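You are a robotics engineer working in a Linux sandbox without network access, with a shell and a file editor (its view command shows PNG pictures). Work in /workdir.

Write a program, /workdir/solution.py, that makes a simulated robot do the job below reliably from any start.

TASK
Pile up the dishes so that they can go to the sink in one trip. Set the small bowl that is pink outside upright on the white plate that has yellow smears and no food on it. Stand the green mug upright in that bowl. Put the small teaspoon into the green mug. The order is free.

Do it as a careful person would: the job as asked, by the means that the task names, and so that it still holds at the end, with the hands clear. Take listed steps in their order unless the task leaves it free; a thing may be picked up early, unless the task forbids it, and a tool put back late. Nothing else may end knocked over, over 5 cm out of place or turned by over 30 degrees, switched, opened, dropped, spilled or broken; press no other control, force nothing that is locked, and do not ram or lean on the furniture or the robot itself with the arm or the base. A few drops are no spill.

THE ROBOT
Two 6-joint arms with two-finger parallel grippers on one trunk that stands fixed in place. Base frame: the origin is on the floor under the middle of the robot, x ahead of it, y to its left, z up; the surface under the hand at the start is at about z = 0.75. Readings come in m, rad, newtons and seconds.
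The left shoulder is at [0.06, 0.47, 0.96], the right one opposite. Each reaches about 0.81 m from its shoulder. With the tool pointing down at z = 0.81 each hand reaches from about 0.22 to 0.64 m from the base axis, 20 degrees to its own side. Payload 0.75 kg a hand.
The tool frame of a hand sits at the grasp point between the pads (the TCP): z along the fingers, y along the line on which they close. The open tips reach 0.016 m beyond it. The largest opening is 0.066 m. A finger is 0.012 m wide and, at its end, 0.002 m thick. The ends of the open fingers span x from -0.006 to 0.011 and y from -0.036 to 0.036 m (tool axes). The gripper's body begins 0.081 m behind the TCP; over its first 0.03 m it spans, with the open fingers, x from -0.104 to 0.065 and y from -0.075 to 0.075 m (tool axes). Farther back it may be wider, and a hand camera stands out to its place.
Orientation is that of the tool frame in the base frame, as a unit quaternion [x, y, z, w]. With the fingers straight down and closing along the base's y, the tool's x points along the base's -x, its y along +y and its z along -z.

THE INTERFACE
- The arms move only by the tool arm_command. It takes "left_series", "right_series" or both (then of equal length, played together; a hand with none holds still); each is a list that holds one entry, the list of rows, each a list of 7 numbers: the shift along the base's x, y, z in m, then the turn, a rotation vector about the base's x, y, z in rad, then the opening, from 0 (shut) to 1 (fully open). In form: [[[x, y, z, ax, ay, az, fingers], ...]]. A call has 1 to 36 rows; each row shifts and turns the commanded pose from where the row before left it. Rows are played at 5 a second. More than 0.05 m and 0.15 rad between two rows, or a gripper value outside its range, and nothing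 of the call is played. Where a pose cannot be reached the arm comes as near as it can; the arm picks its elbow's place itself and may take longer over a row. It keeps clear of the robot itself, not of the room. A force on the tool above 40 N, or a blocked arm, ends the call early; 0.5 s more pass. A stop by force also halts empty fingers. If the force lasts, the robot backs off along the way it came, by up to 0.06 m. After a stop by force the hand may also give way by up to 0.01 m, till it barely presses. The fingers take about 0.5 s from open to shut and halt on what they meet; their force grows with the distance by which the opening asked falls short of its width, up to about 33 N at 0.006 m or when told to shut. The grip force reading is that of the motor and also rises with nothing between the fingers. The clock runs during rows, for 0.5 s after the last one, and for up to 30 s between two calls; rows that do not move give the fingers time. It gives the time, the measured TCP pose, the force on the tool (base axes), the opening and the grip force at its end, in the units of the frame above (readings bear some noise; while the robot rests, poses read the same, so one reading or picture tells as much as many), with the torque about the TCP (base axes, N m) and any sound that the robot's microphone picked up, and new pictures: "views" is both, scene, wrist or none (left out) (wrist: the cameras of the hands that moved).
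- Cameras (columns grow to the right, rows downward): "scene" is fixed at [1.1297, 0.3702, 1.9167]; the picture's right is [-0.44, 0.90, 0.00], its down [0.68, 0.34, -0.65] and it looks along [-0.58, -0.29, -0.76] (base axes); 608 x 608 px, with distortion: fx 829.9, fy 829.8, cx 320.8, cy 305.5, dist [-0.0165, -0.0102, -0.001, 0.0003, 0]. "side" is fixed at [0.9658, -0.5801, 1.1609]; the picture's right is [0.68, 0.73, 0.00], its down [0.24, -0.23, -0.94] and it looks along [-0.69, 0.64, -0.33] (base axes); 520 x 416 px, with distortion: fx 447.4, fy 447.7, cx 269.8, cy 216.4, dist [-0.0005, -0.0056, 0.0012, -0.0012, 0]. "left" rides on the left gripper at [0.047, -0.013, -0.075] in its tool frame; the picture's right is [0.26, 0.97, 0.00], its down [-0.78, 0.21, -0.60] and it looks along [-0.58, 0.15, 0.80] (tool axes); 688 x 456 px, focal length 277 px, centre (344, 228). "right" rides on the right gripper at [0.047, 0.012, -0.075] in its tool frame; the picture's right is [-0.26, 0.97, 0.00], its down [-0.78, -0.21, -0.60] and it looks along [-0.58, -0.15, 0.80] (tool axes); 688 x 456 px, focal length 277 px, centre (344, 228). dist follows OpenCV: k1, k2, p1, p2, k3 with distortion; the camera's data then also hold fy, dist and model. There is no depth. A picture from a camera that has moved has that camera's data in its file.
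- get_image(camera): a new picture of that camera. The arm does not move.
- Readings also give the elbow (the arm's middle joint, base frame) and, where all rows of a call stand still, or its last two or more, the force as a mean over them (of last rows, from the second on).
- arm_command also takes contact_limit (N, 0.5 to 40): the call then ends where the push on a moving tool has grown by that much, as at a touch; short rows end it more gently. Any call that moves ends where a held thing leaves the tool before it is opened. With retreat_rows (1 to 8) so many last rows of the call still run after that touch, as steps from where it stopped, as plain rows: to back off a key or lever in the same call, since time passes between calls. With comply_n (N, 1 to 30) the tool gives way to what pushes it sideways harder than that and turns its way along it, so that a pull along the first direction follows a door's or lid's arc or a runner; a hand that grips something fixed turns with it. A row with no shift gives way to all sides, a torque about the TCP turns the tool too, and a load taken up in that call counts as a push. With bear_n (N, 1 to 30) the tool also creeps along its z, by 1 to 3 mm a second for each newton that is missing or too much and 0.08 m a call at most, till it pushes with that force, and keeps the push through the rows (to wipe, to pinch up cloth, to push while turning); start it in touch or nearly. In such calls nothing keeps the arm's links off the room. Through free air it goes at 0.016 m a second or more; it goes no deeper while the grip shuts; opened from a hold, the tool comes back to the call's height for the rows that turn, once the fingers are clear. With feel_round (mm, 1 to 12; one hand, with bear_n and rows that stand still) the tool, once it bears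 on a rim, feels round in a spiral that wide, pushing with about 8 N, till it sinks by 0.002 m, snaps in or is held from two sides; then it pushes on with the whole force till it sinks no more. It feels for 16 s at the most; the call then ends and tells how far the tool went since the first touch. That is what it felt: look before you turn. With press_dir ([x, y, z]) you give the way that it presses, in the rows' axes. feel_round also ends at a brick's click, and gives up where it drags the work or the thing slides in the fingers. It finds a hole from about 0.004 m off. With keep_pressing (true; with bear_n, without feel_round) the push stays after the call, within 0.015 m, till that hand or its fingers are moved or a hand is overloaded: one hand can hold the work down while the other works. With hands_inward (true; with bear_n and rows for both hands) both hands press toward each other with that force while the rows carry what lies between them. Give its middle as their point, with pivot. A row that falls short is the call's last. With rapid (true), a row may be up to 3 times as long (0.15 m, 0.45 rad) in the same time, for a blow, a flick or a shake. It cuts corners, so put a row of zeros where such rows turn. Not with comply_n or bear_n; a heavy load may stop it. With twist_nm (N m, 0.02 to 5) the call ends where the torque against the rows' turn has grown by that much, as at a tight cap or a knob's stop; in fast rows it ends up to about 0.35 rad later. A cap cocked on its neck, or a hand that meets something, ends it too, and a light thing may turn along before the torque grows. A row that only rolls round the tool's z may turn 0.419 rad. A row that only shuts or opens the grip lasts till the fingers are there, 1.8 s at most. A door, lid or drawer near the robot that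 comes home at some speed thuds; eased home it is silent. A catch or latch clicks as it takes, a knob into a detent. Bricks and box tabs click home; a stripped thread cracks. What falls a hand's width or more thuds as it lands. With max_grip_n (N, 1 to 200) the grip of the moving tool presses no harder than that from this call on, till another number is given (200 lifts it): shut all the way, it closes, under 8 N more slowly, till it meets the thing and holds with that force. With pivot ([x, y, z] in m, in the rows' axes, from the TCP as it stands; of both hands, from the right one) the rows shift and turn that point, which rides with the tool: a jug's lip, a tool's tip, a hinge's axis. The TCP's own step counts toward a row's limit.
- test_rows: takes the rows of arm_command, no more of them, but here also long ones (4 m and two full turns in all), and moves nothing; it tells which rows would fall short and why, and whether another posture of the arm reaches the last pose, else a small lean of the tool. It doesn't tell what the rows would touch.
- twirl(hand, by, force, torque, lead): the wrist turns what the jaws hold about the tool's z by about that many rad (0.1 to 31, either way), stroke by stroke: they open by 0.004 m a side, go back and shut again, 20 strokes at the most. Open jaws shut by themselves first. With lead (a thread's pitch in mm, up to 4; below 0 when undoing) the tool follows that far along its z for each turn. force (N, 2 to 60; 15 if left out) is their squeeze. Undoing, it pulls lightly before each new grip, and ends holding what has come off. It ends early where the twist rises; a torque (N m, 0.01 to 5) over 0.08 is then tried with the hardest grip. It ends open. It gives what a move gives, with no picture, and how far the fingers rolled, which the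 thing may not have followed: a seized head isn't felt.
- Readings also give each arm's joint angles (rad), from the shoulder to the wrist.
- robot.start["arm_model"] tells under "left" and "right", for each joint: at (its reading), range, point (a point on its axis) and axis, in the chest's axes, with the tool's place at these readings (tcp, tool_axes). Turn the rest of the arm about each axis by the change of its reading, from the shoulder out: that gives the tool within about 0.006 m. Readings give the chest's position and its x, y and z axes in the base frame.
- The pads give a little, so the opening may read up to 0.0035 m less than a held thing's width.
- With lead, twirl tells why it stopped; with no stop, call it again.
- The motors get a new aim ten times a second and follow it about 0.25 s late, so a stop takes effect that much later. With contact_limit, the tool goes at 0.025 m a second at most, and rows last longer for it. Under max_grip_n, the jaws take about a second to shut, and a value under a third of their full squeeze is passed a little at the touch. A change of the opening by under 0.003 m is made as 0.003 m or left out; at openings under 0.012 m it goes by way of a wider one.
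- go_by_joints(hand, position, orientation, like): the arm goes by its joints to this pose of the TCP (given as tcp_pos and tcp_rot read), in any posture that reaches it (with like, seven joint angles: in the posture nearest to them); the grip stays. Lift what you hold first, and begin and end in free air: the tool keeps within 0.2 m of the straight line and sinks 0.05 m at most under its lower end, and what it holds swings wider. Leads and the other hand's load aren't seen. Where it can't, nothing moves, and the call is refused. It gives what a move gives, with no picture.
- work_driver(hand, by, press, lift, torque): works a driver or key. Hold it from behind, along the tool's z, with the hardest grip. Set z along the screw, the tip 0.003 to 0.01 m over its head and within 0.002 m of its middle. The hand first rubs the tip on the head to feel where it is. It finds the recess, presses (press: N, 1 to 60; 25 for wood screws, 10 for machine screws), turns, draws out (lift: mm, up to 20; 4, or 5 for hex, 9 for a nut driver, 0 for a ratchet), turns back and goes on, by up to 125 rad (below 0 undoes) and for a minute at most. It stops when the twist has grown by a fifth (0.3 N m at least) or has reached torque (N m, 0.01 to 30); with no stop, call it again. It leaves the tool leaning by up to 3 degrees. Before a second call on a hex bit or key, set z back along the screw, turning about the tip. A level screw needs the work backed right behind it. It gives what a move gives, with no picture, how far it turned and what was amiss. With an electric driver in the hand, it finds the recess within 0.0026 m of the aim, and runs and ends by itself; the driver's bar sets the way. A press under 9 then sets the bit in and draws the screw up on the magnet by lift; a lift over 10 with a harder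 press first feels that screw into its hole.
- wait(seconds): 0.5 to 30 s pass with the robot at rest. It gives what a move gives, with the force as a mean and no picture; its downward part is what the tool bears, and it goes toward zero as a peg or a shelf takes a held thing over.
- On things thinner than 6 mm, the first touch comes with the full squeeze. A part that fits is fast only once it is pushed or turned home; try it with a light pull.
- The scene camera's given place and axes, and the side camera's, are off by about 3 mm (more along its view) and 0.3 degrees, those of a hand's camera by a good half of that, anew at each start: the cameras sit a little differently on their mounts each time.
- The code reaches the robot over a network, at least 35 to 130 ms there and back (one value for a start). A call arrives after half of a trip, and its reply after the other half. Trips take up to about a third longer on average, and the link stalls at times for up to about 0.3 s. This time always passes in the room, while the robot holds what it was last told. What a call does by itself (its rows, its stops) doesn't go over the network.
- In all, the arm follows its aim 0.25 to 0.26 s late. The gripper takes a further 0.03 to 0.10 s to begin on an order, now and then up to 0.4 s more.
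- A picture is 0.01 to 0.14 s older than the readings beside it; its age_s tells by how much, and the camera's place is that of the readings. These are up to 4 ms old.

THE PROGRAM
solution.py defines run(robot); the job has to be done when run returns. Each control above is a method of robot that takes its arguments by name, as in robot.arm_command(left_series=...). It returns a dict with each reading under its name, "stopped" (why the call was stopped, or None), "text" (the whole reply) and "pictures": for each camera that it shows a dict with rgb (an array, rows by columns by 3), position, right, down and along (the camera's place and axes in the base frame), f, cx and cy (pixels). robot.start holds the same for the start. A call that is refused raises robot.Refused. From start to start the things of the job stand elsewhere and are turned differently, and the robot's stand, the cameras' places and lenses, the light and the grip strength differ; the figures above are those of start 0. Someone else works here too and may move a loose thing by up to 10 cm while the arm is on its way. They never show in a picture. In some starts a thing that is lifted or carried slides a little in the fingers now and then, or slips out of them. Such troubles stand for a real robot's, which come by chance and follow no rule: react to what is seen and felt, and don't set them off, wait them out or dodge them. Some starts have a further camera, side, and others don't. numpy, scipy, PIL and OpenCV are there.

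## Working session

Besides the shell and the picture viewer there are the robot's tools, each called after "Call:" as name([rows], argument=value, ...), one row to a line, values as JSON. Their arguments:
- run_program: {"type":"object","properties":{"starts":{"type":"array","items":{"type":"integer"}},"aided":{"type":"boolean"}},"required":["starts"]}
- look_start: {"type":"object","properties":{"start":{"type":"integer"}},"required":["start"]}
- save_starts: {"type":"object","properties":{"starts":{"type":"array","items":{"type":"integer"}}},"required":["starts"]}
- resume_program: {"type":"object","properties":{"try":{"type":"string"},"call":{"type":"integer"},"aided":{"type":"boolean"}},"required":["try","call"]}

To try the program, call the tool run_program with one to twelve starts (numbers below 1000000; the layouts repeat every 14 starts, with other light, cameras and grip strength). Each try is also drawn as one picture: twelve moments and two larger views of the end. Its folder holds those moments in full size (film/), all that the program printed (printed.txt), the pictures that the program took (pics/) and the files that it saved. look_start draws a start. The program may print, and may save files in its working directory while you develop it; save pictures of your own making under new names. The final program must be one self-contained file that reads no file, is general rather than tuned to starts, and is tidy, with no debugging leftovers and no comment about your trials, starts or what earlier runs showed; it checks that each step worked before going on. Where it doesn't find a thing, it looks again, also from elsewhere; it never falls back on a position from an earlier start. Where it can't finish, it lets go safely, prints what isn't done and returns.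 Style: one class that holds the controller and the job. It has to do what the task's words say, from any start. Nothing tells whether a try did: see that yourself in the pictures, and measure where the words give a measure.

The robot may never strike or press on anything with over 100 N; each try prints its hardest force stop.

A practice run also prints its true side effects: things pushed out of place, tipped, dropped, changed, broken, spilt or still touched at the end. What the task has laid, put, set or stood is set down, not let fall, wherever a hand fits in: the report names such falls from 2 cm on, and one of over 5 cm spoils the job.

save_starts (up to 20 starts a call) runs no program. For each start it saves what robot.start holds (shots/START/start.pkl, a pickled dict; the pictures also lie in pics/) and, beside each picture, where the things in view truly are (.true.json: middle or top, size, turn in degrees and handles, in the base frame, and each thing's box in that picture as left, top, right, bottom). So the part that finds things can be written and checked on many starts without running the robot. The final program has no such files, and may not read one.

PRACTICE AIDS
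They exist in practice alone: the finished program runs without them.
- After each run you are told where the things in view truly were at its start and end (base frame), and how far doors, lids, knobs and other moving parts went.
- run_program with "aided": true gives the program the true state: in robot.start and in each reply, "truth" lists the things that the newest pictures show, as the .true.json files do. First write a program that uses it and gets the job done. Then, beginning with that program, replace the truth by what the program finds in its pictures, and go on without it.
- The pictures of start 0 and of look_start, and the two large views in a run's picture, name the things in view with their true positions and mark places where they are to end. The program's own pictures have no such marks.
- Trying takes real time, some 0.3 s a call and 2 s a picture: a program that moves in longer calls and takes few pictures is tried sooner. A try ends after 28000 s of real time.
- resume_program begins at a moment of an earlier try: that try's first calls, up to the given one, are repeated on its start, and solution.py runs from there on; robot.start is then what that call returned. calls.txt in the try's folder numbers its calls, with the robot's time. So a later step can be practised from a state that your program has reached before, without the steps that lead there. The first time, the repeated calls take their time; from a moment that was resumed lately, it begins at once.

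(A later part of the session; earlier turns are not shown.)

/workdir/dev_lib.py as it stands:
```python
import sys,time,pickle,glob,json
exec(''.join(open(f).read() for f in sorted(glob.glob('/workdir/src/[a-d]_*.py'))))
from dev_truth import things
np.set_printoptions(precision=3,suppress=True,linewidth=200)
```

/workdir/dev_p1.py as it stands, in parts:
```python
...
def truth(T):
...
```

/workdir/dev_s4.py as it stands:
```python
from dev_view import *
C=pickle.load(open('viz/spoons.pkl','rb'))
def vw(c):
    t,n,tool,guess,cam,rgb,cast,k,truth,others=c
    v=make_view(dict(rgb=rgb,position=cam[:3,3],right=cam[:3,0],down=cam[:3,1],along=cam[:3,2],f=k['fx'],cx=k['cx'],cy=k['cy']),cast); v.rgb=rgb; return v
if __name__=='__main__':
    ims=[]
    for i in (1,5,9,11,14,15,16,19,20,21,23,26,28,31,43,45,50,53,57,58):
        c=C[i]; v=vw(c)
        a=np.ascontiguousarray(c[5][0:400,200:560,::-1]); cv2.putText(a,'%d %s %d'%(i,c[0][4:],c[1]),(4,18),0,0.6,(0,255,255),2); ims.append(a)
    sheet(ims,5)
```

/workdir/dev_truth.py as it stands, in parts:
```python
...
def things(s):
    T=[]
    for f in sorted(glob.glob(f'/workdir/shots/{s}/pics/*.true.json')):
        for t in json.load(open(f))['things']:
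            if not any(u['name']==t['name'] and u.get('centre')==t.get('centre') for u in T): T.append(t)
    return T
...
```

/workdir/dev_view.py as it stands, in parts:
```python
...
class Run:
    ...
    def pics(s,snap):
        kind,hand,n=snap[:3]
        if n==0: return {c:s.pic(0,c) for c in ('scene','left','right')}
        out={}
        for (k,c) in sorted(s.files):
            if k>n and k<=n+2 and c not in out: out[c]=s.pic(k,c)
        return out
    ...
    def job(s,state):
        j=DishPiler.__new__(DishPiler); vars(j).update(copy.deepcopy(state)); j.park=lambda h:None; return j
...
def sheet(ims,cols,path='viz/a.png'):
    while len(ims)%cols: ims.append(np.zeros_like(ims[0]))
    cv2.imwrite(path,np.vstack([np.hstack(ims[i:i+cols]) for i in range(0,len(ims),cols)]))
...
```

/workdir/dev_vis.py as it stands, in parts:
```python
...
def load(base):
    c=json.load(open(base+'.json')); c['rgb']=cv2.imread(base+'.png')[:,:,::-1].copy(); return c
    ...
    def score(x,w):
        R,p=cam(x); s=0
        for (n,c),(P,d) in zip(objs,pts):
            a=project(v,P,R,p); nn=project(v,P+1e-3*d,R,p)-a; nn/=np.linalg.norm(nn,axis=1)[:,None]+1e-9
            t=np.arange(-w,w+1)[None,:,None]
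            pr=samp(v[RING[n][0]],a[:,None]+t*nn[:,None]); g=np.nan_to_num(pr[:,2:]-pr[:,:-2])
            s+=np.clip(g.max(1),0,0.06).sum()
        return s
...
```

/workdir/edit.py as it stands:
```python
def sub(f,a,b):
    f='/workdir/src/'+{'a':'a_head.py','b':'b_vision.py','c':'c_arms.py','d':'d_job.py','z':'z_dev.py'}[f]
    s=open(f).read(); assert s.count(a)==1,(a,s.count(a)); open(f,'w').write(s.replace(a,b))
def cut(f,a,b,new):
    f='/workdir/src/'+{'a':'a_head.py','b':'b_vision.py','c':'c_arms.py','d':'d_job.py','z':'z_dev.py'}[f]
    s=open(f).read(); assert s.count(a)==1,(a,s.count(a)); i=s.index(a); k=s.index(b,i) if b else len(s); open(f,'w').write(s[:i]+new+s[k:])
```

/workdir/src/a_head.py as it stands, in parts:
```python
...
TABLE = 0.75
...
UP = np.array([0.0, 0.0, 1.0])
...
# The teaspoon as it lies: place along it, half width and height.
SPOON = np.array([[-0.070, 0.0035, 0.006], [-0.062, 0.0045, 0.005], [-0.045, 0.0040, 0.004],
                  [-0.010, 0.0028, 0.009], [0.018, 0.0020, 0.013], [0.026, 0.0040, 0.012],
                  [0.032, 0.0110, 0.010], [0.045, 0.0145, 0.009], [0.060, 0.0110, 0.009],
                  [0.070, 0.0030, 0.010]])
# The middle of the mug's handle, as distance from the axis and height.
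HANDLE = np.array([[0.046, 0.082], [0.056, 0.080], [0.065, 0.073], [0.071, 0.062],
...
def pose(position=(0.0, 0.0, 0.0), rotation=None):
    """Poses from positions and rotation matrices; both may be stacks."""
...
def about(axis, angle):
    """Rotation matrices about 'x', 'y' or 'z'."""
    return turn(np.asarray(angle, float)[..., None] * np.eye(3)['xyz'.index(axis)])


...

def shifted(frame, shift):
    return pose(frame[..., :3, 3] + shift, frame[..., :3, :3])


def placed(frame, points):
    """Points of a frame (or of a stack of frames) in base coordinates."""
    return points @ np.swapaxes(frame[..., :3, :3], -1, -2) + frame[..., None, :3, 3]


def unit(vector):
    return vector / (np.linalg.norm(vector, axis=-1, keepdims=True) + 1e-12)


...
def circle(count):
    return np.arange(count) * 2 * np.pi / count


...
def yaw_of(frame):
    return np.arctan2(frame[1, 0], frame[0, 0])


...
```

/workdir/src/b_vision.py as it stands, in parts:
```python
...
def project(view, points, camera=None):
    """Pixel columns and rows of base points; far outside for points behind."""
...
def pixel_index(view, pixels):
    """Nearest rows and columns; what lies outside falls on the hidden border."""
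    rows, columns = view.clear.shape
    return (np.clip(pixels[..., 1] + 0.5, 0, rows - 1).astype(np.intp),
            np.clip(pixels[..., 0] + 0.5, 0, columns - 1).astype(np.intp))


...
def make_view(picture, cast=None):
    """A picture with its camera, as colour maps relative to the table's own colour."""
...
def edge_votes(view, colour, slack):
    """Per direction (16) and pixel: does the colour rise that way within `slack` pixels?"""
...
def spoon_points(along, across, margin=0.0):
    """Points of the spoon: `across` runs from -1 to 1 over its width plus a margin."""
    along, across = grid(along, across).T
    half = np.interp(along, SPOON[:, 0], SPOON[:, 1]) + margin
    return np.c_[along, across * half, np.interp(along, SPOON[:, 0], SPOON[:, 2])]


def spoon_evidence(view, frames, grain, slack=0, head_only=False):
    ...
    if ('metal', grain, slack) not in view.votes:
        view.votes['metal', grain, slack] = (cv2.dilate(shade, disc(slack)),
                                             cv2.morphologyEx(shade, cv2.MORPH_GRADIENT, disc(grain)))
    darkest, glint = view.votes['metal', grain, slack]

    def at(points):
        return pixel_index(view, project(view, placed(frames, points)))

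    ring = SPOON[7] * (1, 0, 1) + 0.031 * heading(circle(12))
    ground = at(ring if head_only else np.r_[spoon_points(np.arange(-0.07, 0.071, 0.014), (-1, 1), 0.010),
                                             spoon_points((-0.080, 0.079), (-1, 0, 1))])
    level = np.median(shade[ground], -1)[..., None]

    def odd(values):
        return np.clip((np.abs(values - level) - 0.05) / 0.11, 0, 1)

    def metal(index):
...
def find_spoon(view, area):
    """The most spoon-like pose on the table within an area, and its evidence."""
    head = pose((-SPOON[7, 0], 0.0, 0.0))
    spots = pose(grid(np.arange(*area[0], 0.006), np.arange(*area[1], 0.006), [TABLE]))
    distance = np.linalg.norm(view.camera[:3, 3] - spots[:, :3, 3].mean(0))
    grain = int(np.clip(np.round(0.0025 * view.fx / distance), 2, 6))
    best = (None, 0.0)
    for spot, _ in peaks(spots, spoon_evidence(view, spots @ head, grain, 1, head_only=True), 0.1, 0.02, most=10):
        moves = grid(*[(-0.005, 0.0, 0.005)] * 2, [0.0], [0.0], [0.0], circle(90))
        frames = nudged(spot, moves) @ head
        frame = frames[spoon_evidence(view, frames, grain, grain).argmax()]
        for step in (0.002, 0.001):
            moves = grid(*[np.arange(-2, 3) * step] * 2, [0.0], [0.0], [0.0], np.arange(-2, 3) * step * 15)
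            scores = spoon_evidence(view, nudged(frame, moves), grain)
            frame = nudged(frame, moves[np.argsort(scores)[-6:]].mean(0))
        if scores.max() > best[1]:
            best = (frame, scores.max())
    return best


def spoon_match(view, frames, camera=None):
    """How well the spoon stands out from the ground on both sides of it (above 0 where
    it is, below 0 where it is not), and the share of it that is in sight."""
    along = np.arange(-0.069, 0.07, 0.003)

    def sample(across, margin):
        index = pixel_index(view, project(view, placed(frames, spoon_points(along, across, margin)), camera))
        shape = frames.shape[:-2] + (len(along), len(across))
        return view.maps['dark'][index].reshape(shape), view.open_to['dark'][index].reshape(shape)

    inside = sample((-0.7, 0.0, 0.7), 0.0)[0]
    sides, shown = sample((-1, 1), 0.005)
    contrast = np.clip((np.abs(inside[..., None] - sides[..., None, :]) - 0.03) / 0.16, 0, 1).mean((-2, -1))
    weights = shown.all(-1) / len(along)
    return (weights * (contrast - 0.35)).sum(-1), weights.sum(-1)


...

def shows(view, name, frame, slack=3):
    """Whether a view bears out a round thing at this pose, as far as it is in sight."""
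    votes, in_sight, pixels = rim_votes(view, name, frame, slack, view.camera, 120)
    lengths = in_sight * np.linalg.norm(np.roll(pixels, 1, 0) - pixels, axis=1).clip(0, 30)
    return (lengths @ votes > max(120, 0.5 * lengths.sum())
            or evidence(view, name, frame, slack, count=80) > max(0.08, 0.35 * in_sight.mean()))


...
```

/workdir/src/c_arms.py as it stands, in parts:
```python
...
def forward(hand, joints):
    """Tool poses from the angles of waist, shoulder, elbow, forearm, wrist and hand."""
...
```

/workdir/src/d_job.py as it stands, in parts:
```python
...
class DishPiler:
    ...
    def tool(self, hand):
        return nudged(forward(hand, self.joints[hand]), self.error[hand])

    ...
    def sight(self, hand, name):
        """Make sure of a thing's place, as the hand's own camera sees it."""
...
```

View /workdir/viz/a.png

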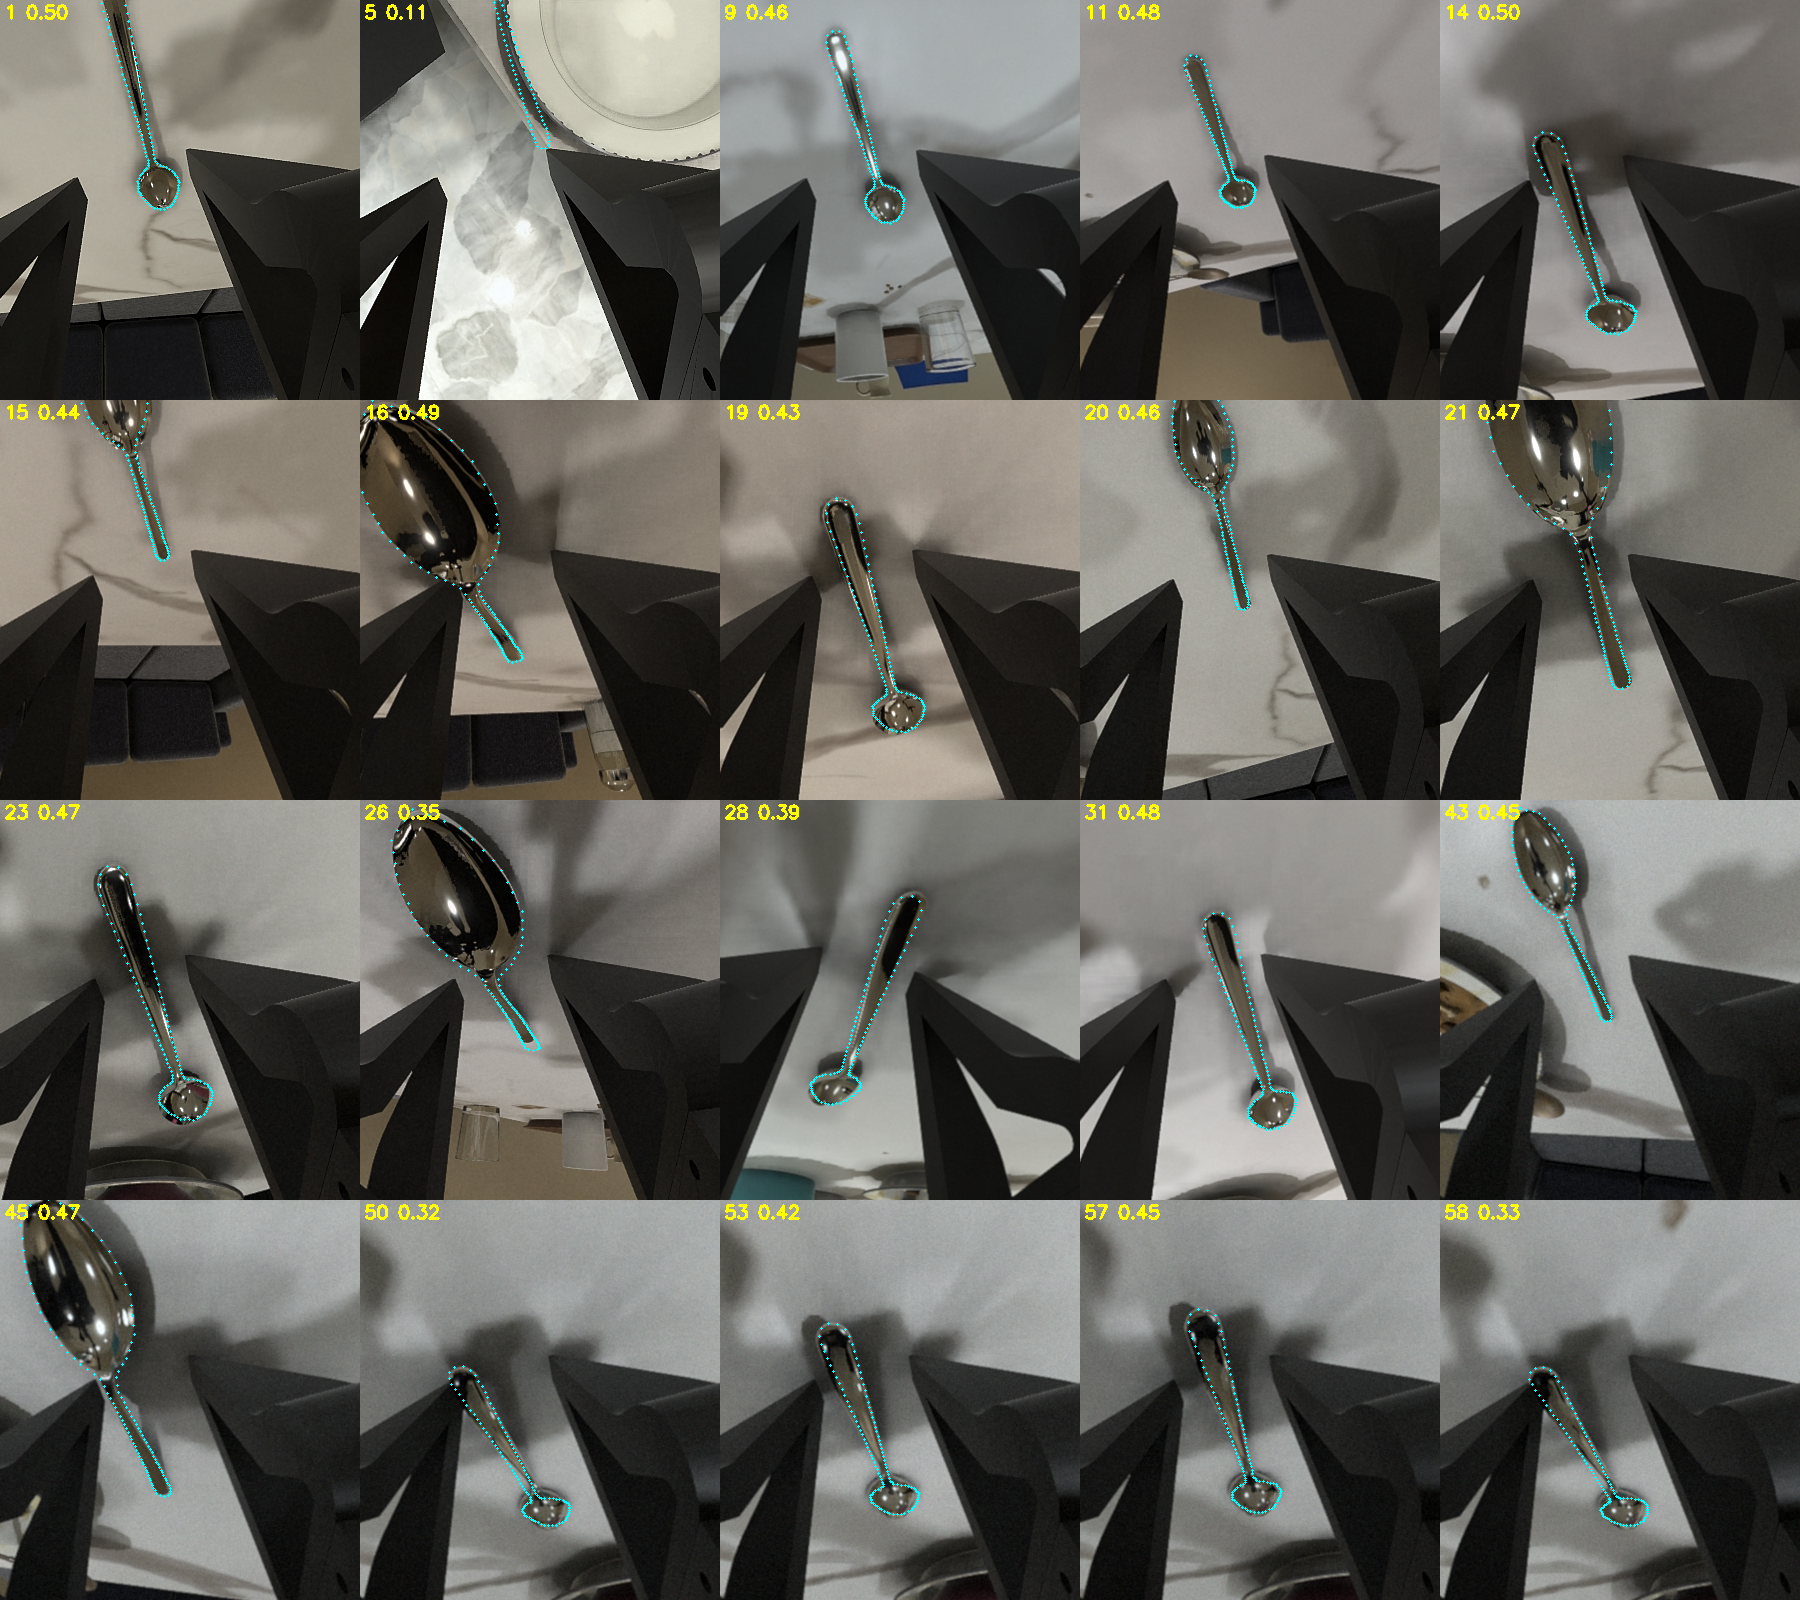

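```bash
cd /workdir && cat > dev_s6.py <<'E'
from dev_view import *
ims=[]
for t in ['012_start1','012_start2','012_start4','012_start6','012_start7','012_start8']:
    R=Run(t); s=R.looks[-1]; kind,hand,n,before,after,truth=s; P=R.pics(s); j=R.job(after)
    w=make_view(P[hand]); cam=j.tool(hand)@np.linalg.inv(forward(hand,j.joints[hand]))@w.camera
    c=project(w,(j.things['mug'][:3,3]+0.07*UP)[None],cam)[0]
    a=cv2.getRectSubPix(np.ascontiguousarray(P[hand]['rgb'][:,:,::-1]),(280,280),(float(c[0]),float(c[1])))
    v=make_view(P['scene']); s2=R.pics(R.looks[-2])['scene']; c=project(v,(j.things['mug'][:3,3]+0.07*UP)[None])[0]
    b=cv2.resize(cv2.getRectSubPix(np.ascontiguousarray(s2['rgb'][:,:,::-1]),(112,112),(float(c[0]),float(c[1]))),(280,280),interpolation=cv2.INTER_CUBIC)
    H=[x for x in R.looks if x[0]=='look' and x[3]['held'] and x[3]['held'].name=='spoon'][-3]
    Q=R.pics(H); h=cv2.resize(np.ascontiguousarray(Q[H[1]]['rgb'][:340,174:514,::-1]),(280,280),interpolation=cv2.INTER_AREA)
    c=project(v,(H[4]['things']['spoon'][:3,3]-0.02*UP)[None])[0]
    g=cv2.resize(cv2.getRectSubPix(np.ascontiguousarray(Q['scene']['rgb'][:,:,::-1]),(140,140),(float(c[0]),float(c[1]))),(280,280),interpolation=cv2.INTER_CUBIC)
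    ims.append(np.clip(np.vstack([a,b,h,g])*1.25,0,255).astype(np.uint8)); print(truth['spoon'],truth['mug']['centre'],truth['mug']['tilt'])
sheet(ims,6)
E
python dev_s6.py
```

```text
{'name': 'teaspoon', 'centre': [0.354, -0.161, 0.844], 'size': [0.14, 0.029, 0.014], 'yaw': 133.0, 'tilt': 91, 'foot_top_z': [0.776, 0.912], 'handles': [[0.36, -0.168, 0.861]]} [0.348, -0.161, 0.821] 5
{'name': 'teaspoon', 'centre': [0.313, -0.211, 0.841], 'size': [0.14, 0.029, 0.014], 'yaw': 138.0, 'tilt': 63, 'foot_top_z': [0.775, 0.906], 'handles': [[0.32, -0.217, 0.858]]} [0.304, -0.187, 0.821] 5
{'name': 'teaspoon', 'centre': [0.376, -0.033, 0.843], 'size': [0.14, 0.029, 0.014], 'yaw': 155.0, 'tilt': 69, 'foot_top_z': [0.775, 0.912], 'handles': [[0.383, -0.036, 0.861]]} [0.346, -0.04, 0.821] 3
{'name': 'teaspoon', 'centre': [0.288, 0.006, 0.842], 'size': [0.14, 0.029, 0.014], 'yaw': -171.0, 'tilt': 64, 'foot_top_z': [0.776, 0.908], 'handles': [[0.297, 0.008, 0.859]]} [0.283, -0.012, 0.821] 3
{'name': 'teaspoon', 'centre': [0.258, -0.102, 0.841], 'size': [0.14, 0.029, 0.014], 'yaw': -52.0, 'tilt': 62, 'foot_top_z': [0.776, 0.906], 'handles': [[0.252, -0.095, 0.858]]} [0.291, -0.107, 0.821] 9
{'name': 'teaspoon', 'centre': [0.353, -0.209, 0.837], 'size': [0.14, 0.029, 0.014], 'yaw': 130.0, 'tilt': 76, 'foot_top_z': [0.768, 0.907], 'handles': [[0.359, -0.216, 0.855]]} [0.338, -0.225, 0.82] 6
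```

View /workdir/viz/a.png

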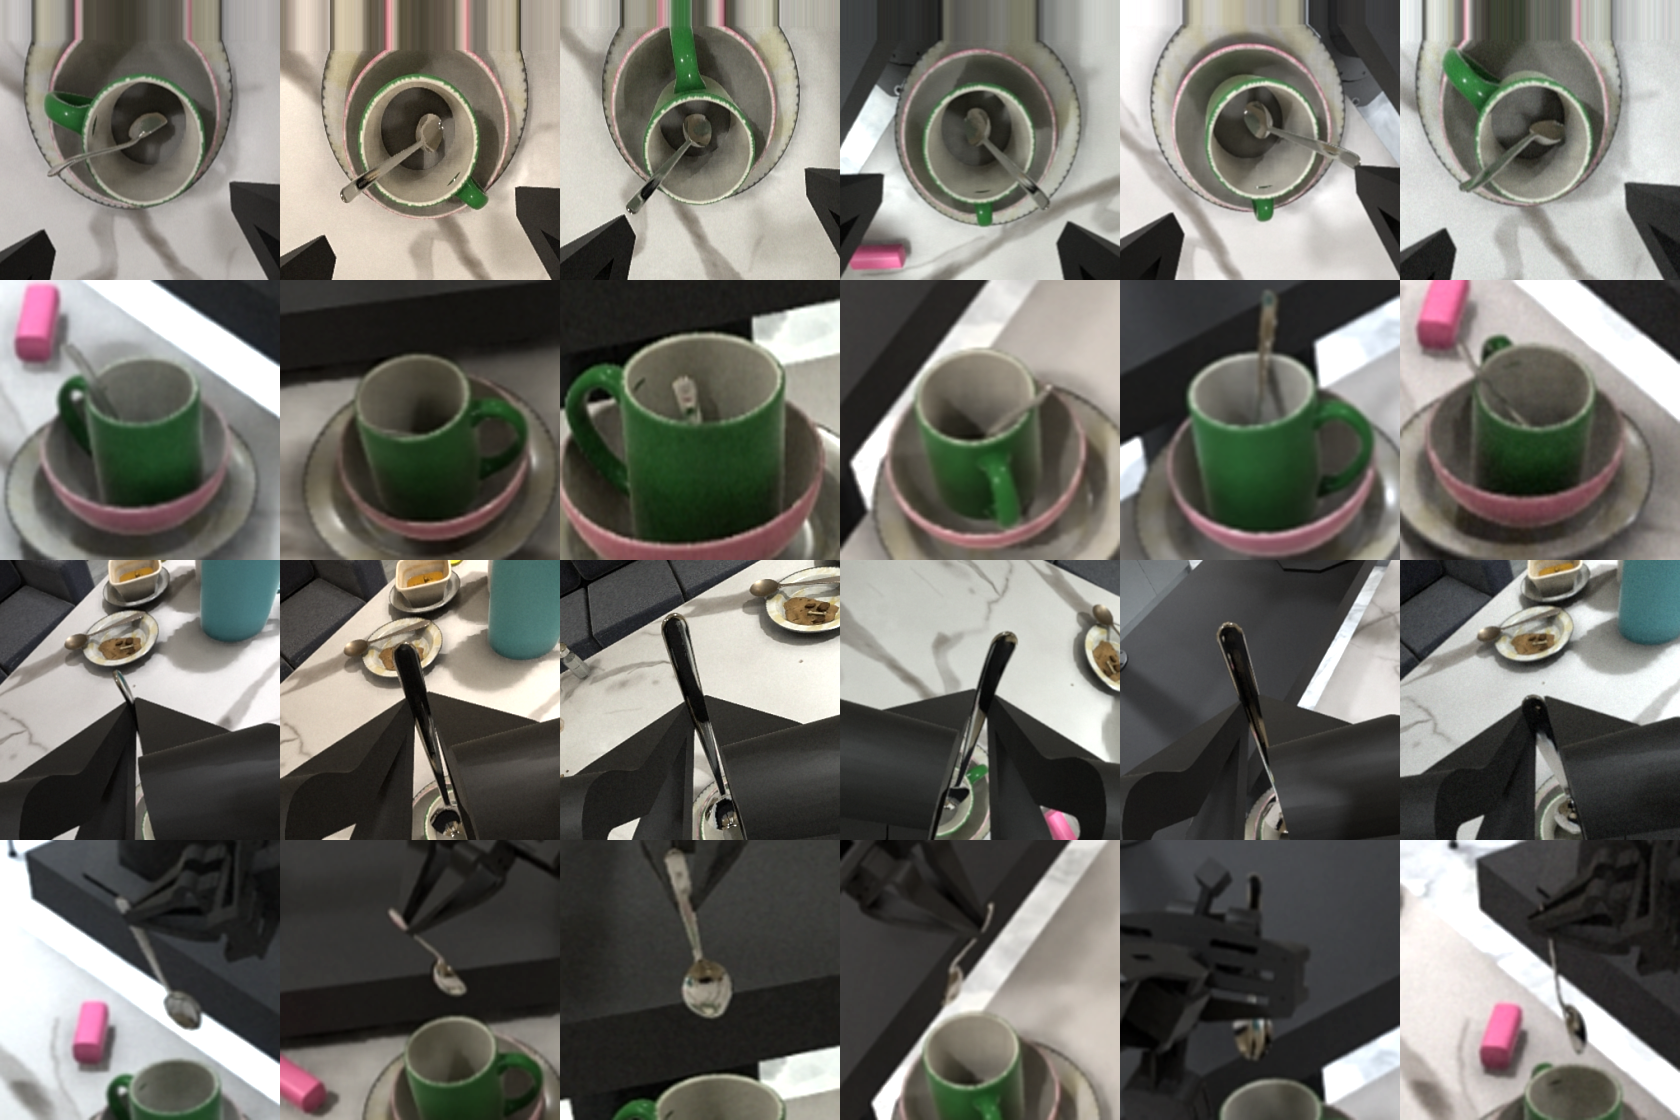

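```bash
cd /workdir && cat > /tmp/e1.py <<'E'
import sys; sys.path.insert(0,'/workdir')
from edit import *
cut('a',"SPOON = np.array(","# The middle of the mug's handle",'''SPOON = np.array([[-0.070, 0.0, 0.004], [-0.069, 0.003, 0.004], [-0.066, 0.0045, 0.004], [-0.060, 0.0047, 0.004],
                  [-0.045, 0.004, 0.005], [-0.010, 0.0028, 0.009], [0.016, 0.002, 0.013], [0.022, 0.003, 0.012],
                  [0.027, 0.008, 0.011], [0.034, 0.0125, 0.010], [0.045, 0.0145, 0.009], [0.057, 0.012, 0.009],
                  [0.066, 0.007, 0.010], [0.070, 0.0, 0.010]])
SPOON_HEAD = np.array([0.045, 0.0, 0.009])
''')
sub('a','''def shifted(frame, shift):''','''def stepped(change):
    """Poses from shifts and from turns about x, then y, then z."""
    return pose(change[..., :3], about('z', change[..., 5]) @ about('y', change[..., 4]) @ about('x', change[..., 3]))


def shifted(frame, shift):''')
sub('b',"SPOON[7] * (1, 0, 1) + 0.031","SPOON_HEAD + 0.031")
sub('b',"head = pose((-SPOON[7, 0], 0.0, 0.0))","head = pose(-SPOON_HEAD * (1, 0, 0))")
cut('b',"def spoon_match(","def shows(",'''def spoon_edges(view, frames, slack):
    """For the spoon at these poses, the pixels of its outline that show as a sharp edge, and those in sight."""
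    corners = np.r_[SPOON, SPOON[-2::-1] * (1, -1, 1)]
    way = np.r_[0.0, np.cumsum(np.linalg.norm(np.diff(corners, axis=0), axis=1))]
    points = np.stack([np.interp(np.arange(0, way[-1], 0.003), way, values) for values in corners.T], -1)
    pixels = project(view, placed(frames, points))
    along, index = np.roll(pixels, -1, -2) - np.roll(pixels, 1, -2), pixel_index(view, pixels)
    direction = np.round(np.arctan2(along[..., 0], -along[..., 1]) * 8 / np.pi).astype(np.intp) % 8
    layers = edge_votes(view, 'dark', slack)
    lengths = np.linalg.norm(along, axis=-1).clip(0, 30) / 2 * view.open_to['dark'][index]
    votes = np.maximum(layers[(direction, *index)], layers[(direction + 8, *index)]) / 255
    return (lengths * votes).sum(-1), lengths.sum(-1)


def spoon_score(view, frames, slack):
    """Above 0 where the spoon's outline shows, below 0 where it does not."""
    shown, in_sight = spoon_edges(view, frames, slack)
    return (shown - 0.5 * in_sight) / 400


def searched(score, start, covariance):
    """The best scoring values within a prior, found by ever narrower sampling round the best so far."""
    random, root = np.random.default_rng(0), np.linalg.cholesky(covariance)
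    best = np.zeros((1, len(start)))
    for scale, slack, count in ((1.3, 7, 2400), (0.5, 4, 900), (0.3, 4, 500), (0.17, 2, 400), (0.09, 2, 400)):
        steps = scale * random.standard_normal((count, len(start)))
        tries = np.r_[best, best[random.integers(len(best), size=count)] + steps]
        best = tries[np.argsort(0.005 * np.square(tries).sum(1) - score(start + tries @ root.T, slack))[:16]]
    return start + root @ best[:4].mean(0)


def fitted_spoon(score, frames, spreads):
    """The best of the poses frames(x), for unknowns x with these spreads."""
    return frames(searched(lambda x, slack: score(frames(x), slack), np.zeros(len(spreads)), np.diag(np.square(spreads))))


''')
E
python /tmp/e1.py && cat > dev_s5.py <<'E'
from dev_s4 import *
def vw2(c):
    v=vw(c); v.clear[2:140,2:-2]=True; v.open_to['dark']=v.clear&~v.painted['pink']&~v.painted['green']; return v
rng=np.random.default_rng(1); out=[]
for i,c in enumerate(C):
    v=vw2(c); low=c[2][2,3]<0.8; S=[0.014,0.012,0.003 if low else 0.006,0.06,0.05,0.07]; res=[]
    g=c[3]
    for k in range(5):
        t0=time.time(); f=fitted_spoon(lambda F,s:spoon_score(v,F,s),lambda x:g@stepped(x),S); a,b=spoon_edges(v,f,2); dt=time.time()-t0
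        if k==0: g0=pose((*f[:2,3],TABLE),about('z',yaw_of(f)))
        g=g0@stepped(rng.standard_normal(6)*[0.012,0.01,0,0,0,0.06])
        res.append(np.r_[(np.linalg.inv(g0)@f@[-0.03,0,0,1])[:3]*1000+[30,0,0],a/max(b,1),b])
    res=np.array(res); out.append((i,res[:,:3].std(0).round(1).tolist(),res[:,3].min().round(2),res[:,3].max().round(2),int(res[0,4])))
for o in out:
    if max(o[1])>2 or o[2]<0.8: print(o)
print(np.median([o[1] for o in out],0),dt)
E
python dev_s5.py
```

```text
(0, [2.2, 0.3, 2.1], np.float64(1.0), np.float64(1.0), 414)
(3, [12.1, 1.9, 4.0], np.float64(0.69), np.float64(0.71), 349)
(4, [4.1, 0.2, 2.3], np.float64(0.37), np.float64(0.42), 317)
(5, [7.7, 1.9, 2.2], np.float64(0.62), np.float64(0.72), 424)
(6, [13.4, 2.8, 3.7], np.float64(0.61), np.float64(0.73), 370)
(7, [0.8, 0.6, 2.2], np.float64(0.63), np.float64(0.72), 400)
(10, [2.2, 0.2, 1.6], np.float64(0.96), np.float64(0.98), 398)
(11, [2.0, 0.5, 2.6], np.float64(0.98), np.float64(0.99), 367)
(26, [1.2, 1.2, 2.4], np.float64(0.81), np.float64(0.98), 617)
(28, [1.5, 0.7, 2.2], np.float64(0.84), np.float64(0.93), 510)
(30, [0.8, 0.3, 2.3], np.float64(0.97), np.float64(0.99), 600)
(33, [1.3, 0.3, 2.1], np.float64(0.97), np.float64(0.99), 433)
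(37, [1.4, 0.4, 2.2], np.float64(0.97), np.float64(0.99), 441)
(44, [1.9, 1.3, 3.3], np.float64(0.79), np.float64(0.94), 461)
(46, [0.6, 0.5, 2.4], np.float64(0.94), np.float64(0.96), 413)
(49, [1.5, 0.4, 2.3], np.float64(0.92), np.float64(0.93), 481)
(55, [0.5, 0.5, 2.3], np.float64(0.95), np.float64(0.97), 426)
[0.7 0.3 1.6] 0.045885324478149414
```

```bash
cd /workdir && cat > dev_s7.py <<'E'
from dev_view import *
import os
if not os.path.exists('viz/held.pkl'):
    H=[]
    for t in ['012_start1','012_start2','012_start4','012_start6','012_start7','012_start8']:
        R=Run(t)
        for s in R.looks:
            kind,hand,n,before,after,truth=s
            if kind=='look' and after['held'] and after['held'].name=='spoon':
                P=R.pics(s); j=R.job(after)
                H.append((t,n+2,hand,P,j.tool(hand),j.tool(hand)@np.linalg.inv(forward(hand,j.joints[hand])),after['held'].pose,j.gap[hand],truth['spoon'],after['casts']))
    pickle.dump(H,open('viz/held.pkl','wb'))
H=pickle.load(open('viz/held.pkl','rb'))
def bare(v):
    c=np.zeros_like(v.clear); c[2:-2,2:-2]=True
    return SimpleNamespace(**{**vars(v),'clear':c,'open_to':{'dark':c},'votes':{}})
def views(h):
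    t,n,hand,P,tool,fix,inh,gap,truth,casts=h
    w=bare(make_view(P[hand],casts[hand])); w.camera=fix@w.camera
    return w,bare(make_view(P['scene'],casts['scene']))
def fit(w,s,tool,guess,gap,piv=0.25):
    tip=placed(tool,np.array([[0,0,0.012]]))[0]; x=guess[:3,0]; y=tool[:3,1]; y=unit(y-x*(y@x)); axis=placed(guess,np.array([[0,0,0.006]]))[0]
    pinch=pose(axis+x*((tip-axis)@x),np.c_[x,y,np.cross(x,y)]); rest=np.linalg.inv(pinch)@guess
    def F(x): return pinch@stepped(x)@rest
    def score(x,slack):
        f=F(x); a,b=spoon_edges(w,f,slack); c,d=spoon_edges(s,shifted(f,x[:,6:]),(slack+1)//2)
        return (a-0.3*b)/500+(c-0.3*d)/200
    S=np.array([0.007,0.0012,0.003,1.0 if gap<0.003 else 0.15,piv,0.03,0.003,0.003,0.003])
    x=searched(score,np.zeros(9),np.diag(S**2)); f=F(x[:6] if 0 else x[None])[0]
    return f,x,spoon_edges(w,f,2),spoon_edges(s,shifted(f,x[6:]),1),pinch,rest
stepped0=stepped
def stepped(c): return pose(c[...,:3],about('z',c[...,5])@about('y',c[...,4])@about('x',c[...,3]))
if __name__=='__main__':
    rng=np.random.default_rng(0); ims=[]
    for h in H:
        t,n,hand,P,tool,fix,inh,gap,truth,casts=h; w,s=views(h); g=tool@inh
        f,x,a,b,pinch,rest=fit(w,s,tool,g,gap); tip=lambda f:placed(f,SPOON[-1:])[0]
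        errs=[]
        for p in (-0.5,-0.25,0.25,0.5):
            g2=pinch@stepped(np.array([rng.normal()*0.005,0,0,0,p,0]))@np.linalg.inv(pinch)@f
            errs.append(np.linalg.norm(tip(fit(w,s,tool,g2,gap)[0])-tip(f))*1000)
        c=placed(f,np.array([[0,0,.007]]))[0]
        print(t[4:],n,'g%.4f'%gap,np.round(x*[1e3,1e3,1e3,57,57,57,1e3,1e3,1e3]).astype(int),'w%.2f s%.2f'%(a[0]/a[1],b[0]/b[1]),'err',np.round((c-truth['centre'])*1000).astype(int),'re',np.round(errs).astype(int))
        if tool[2,3]>0.95 or len(ims)<3:
            A=np.ascontiguousarray(P[hand]['rgb'][:,:,::-1]); B=cv2.resize(np.ascontiguousarray(P['scene']['rgb'][:,:,::-1]),None,fx=2,fy=2,interpolation=cv2.INTER_CUBIC)
            Q=spoon_points(np.arange(-.07,.0701,.005),(-1,1))
            for u in project(w,placed(f,Q)): cv2.circle(A,tuple(int(round(k)) for k in u),1,(255,255,0),-1)
            U=project(s,placed(shifted(f,x[6:]),Q[::3]))*2+0.5
            for u in U: cv2.circle(B,tuple(int(round(k)) for k in u),1,(255,255,0),-1)
            ims.append(np.vstack([A[:400,240:460],cv2.getRectSubPix(B,(220,220),tuple(map(float,U.mean(0))))]))
    sheet([np.clip(i*1.3,0,255).astype(np.uint8) for i in ims[:16]],8)
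E
python dev_s7.py
```

```text
start1 101 g0.0018 [ 6 -3  1 86  3 -2  9  6  0] w0.73 s0.75 err [-15  -5  -8] re [142   5   9   9]
start1 106 g0.0018 [ -4  -2   0  83 -41   0   2   0   6] w0.77 s0.58 err [-9 11 26] re [ 5  1  2 67]
start1 109 g0.0018 [-13  -1  -4  97 -40  -3   1  -2  -4] w0.57 s0.66 err [-6  7 32] re [ 9 12  9  2]
start1 112 g0.0018 [ -8  -3   3  80 -50  -2   0   3  -1] w0.51 s0.62 err [-14  16  36] re [32 24  9 11]
start2 83 g0.0041 [-4  1  3 16 -1 -2  3 -1 -1] w0.69 s0.79 err [ 8  7 -6] re [11  9  0  5]
start2 87 g0.0041 [ -6   0   5   6 -12  -3   1  -3   4] w0.81 s0.86 err [12  6 -4] re [1 5 1 2]
start2 91 g0.0041 [ -8   0   5  15 -13  -3  -2  -2   5] w0.88 s0.73 err [13  4 -5] re [2 2 5 2]
start2 127 g0.0071 [ 1  0  1 -3 -2  0 -1 -2 -2] w0.93 s0.48 err [10  8  2] re [46 45  1  2]
start2 131 g0.0071 [ 3  1  0  2 -3  0  0  2  0] w0.92 s0.80 err [ 8  1 -3] re [102   2   2   5]
start2 135 g0.0071 [ -4   1  -3 -20 -30   1   3   0  -1] w0.78 s0.93 err [ 1  5 12] re [21 17 18  2]
start2 138 g0.0071 [  3   1   1 -30 -33   1  -1   5   3] w0.77 s0.62 err [-5  9 10] re [82 72 81  7]
start4 97 g0.0048 [  6  -1   2 -14  -4   2   1  -3  -4] w0.96 s0.62 err [-3  6 -1] re [4 2 2 3]
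start4 103 g0.0048 [  9   0   0 -16  -3   2  -2  -6   1] w0.79 s0.78 err [-8  9 -1] re [6 4 4 3]
start4 107 g0.0048 [  7  -1   2 -14  -4   2  -4  -4   3] w0.80 s0.75 err [-5  9 -2] re [1 3 2 2]
start4 138 g0.0065 [ 1  1  1  0  1 -1 -1 -1 -1] w0.88 s0.55 err [-5  1 -1] re [3 2 4 3]
start4 143 g0.0065 [ 1  1  0 -1  1 -2  2 -3  0] w0.87 s0.93 err [-8  4  1] re [2 1 1 4]
start4 146 g0.0065 [ 2  1 -1 -4  1 -2 -1 -1  1] w0.88 s0.94 err [-9  3  0] re [1 1 2 2]
start4 149 g0.0065 [  2   0   3   5 -11  -3  -2  -1   1] w0.73 s0.61 err [-18   6   1] re [78  2  1  2]
start6 133 g0.0040 [-7 -2  8 16  1  0  7 -5 -4] w0.91 s0.55 err [ -8   4 -10] re [2 4 3 1]
start6 137 g0.0040 [-7 -1  7 14 -2  0  0  2 -3] w0.89 s0.39 err [-5  5 -6] re [3 6 3 5]
start6 140 g0.0040 [-5  1  8 19  3  0  3 -8  0] w0.92 s0.47 err [-5  3 -8] re [3 1 3 2]
start6 169 g0.0070 [  8   0  -3 -12  -3   1   0  -3   2] w0.89 s0.86 err [ 1 -3 -3] re [3 2 2 2]
start6 172 g0.0070 [ 5  0  0 -9 -1  2  0  1  1] w0.87 s0.90 err [ 2 -4 -2] re [1 1 3 2]
start6 176 g0.0070 [  7   0   1  -7 -10  -1  -2  -2   0] w0.84 s0.94 err [-3 -4 -3] re [102   2   9   7]
start6 179 g0.0070 [  5   0   1  24 -27   1   0   3   1] w0.63 s0.36 err [-9 -5  3] re [42 32 28 35]
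start7 198 g0.0067 [ 4 -4 -1  1 -1 -2  6 -3  0] w0.79 s0.86 err [-2  2 -3] re [2 2 2 4]
start7 202 g0.0067 [ 3 -3  0  3 -3 -2  1  3 -4] w0.71 s0.57 err [-5 -3  0] re [4 4 2 3]
start7 206 g0.0067 [ 2 -3  2 18 -1  0  7  1  1] w0.76 s0.55 err [-3 -2  2] re [3 2 2 1]
start7 209 g0.0067 [ 2 -2  1  3  5 -2  3  4  1] w0.71 s0.44 err [-8  1  3] re [ 3 19 20 17]
start8 111 g0.0013 [ -7  -3   0 -52 -15  -4   6   0  -3] w0.73 s0.75 err [ 2  5 -7] re [16  9  4 10]
start8 116 g0.0013 [ -9   1  -4 -67  -8  -2  -1  -7   3] w0.73 s0.44 err [  1   6 -10] re [ 4  5 11 15]
start8 119 g0.0013 [ -7  -3  -4 -57  -6   0   0  -1   4] w0.71 s0.52 err [ -5   5 -10] re [6 6 4 1]
start8 167 g0.0058 [ 19   1   4 -12   8   1   2  -2   0] w0.86 s0.77 err [ 3  7 -1] re [2 2 1 2]
start8 171 g0.0058 [ 22  -1  -2 -25 -24   2   3  -4  -2] w0.50 s0.92 err [-8  7  4] re [10 11 12 11]
start8 175 g0.0058 [-13   1   0 -18 -30  -2  -4   2   3] w0.38 s0.72 err [-5  4 40] re [7 4 9 2]
start8 178 g0.0058 [ -6  -3  -7  -3 -57  -1  -1  -7  -1] w0.43 s0.54 err [-4  7 47] re [72 35  3  3]
start8 187 g0.0050 [ 11  -1   3 -27 -31   1  -4   6   0] w0.48 s0.67 err [-11   9  12] re [79  9 12 13]
start8 192 g0.0050 [14  1  5 -3  7  1  0 -1  0] w0.85 s0.82 err [ 1  8 -3] re [4 4 5 9]
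start8 196 g0.0050 [14  0  5 -5  7  2 -1  0  1] w0.86 s0.80 err [ 1  9 -4] re [6 2 4 6]
start8 231 g0.0055 [ 14   2   4 -24  13   3   0  -2   1] w0.85 s0.76 err [ 5  7 -4] re [8 9 9 7]
start8 235 g0.0055 [  6  -2  -4  -1 -22   2   8   1  -3] w0.55 s0.85 err [ 4  4 14] re [ 5 53  2  4]
start8 238 g0.0055 [-18  -2   5 -21 -27   0  -1  -4   1] w0.52 s0.64 err [ 1  6 41] re [5 4 3 7]
start8 241 g0.0055 [-10  -2   2  -2 -47   1   3  -1   1] w0.44 s0.27 err [-2  8 41] re [26 31 13 22]
start8 252 g0.0054 [  6  -1   1 -10 -63   0   0   4  -1] w0.62 s0.52 err [-4  9 30] re [3 1 1 3]
start8 257 g0.0054 [ 16   2   2 -22   4   3  -2  -1   2] w0.85 s0.74 err [ 5 10 -5] re [ 5 10  4  7]
start8 260 g0.0054 [ 11   2   2 -20   0   4  -1   0  -1] w0.77 s0.66 err [ 8  6 -3] re [ 8  6  5 10]
start8 310 g0.0058 [20  1  3 -2  9  1 -2 -1  0] w0.83 s0.84 err [ 3  8 -3] re [5 6 4 4]
start8 314 g0.0058 [  6   0  -9  -4 -22  -1   6  -3  -7] w0.47 s0.85 err [ 1  0 17] re [8 6 4 3]
start8 318 g0.0058 [-10   1  -3 -20 -31  -3  -4   0   3] w0.38 s0.80 err [ 0  4 37] re [6 3 2 2]
start8 321 g0.0058 [ -4  -2  -6  -9 -58  -3   4   0   3] w0.48 s0.48 err [-4 10 46] re [70  7  6  4]
```

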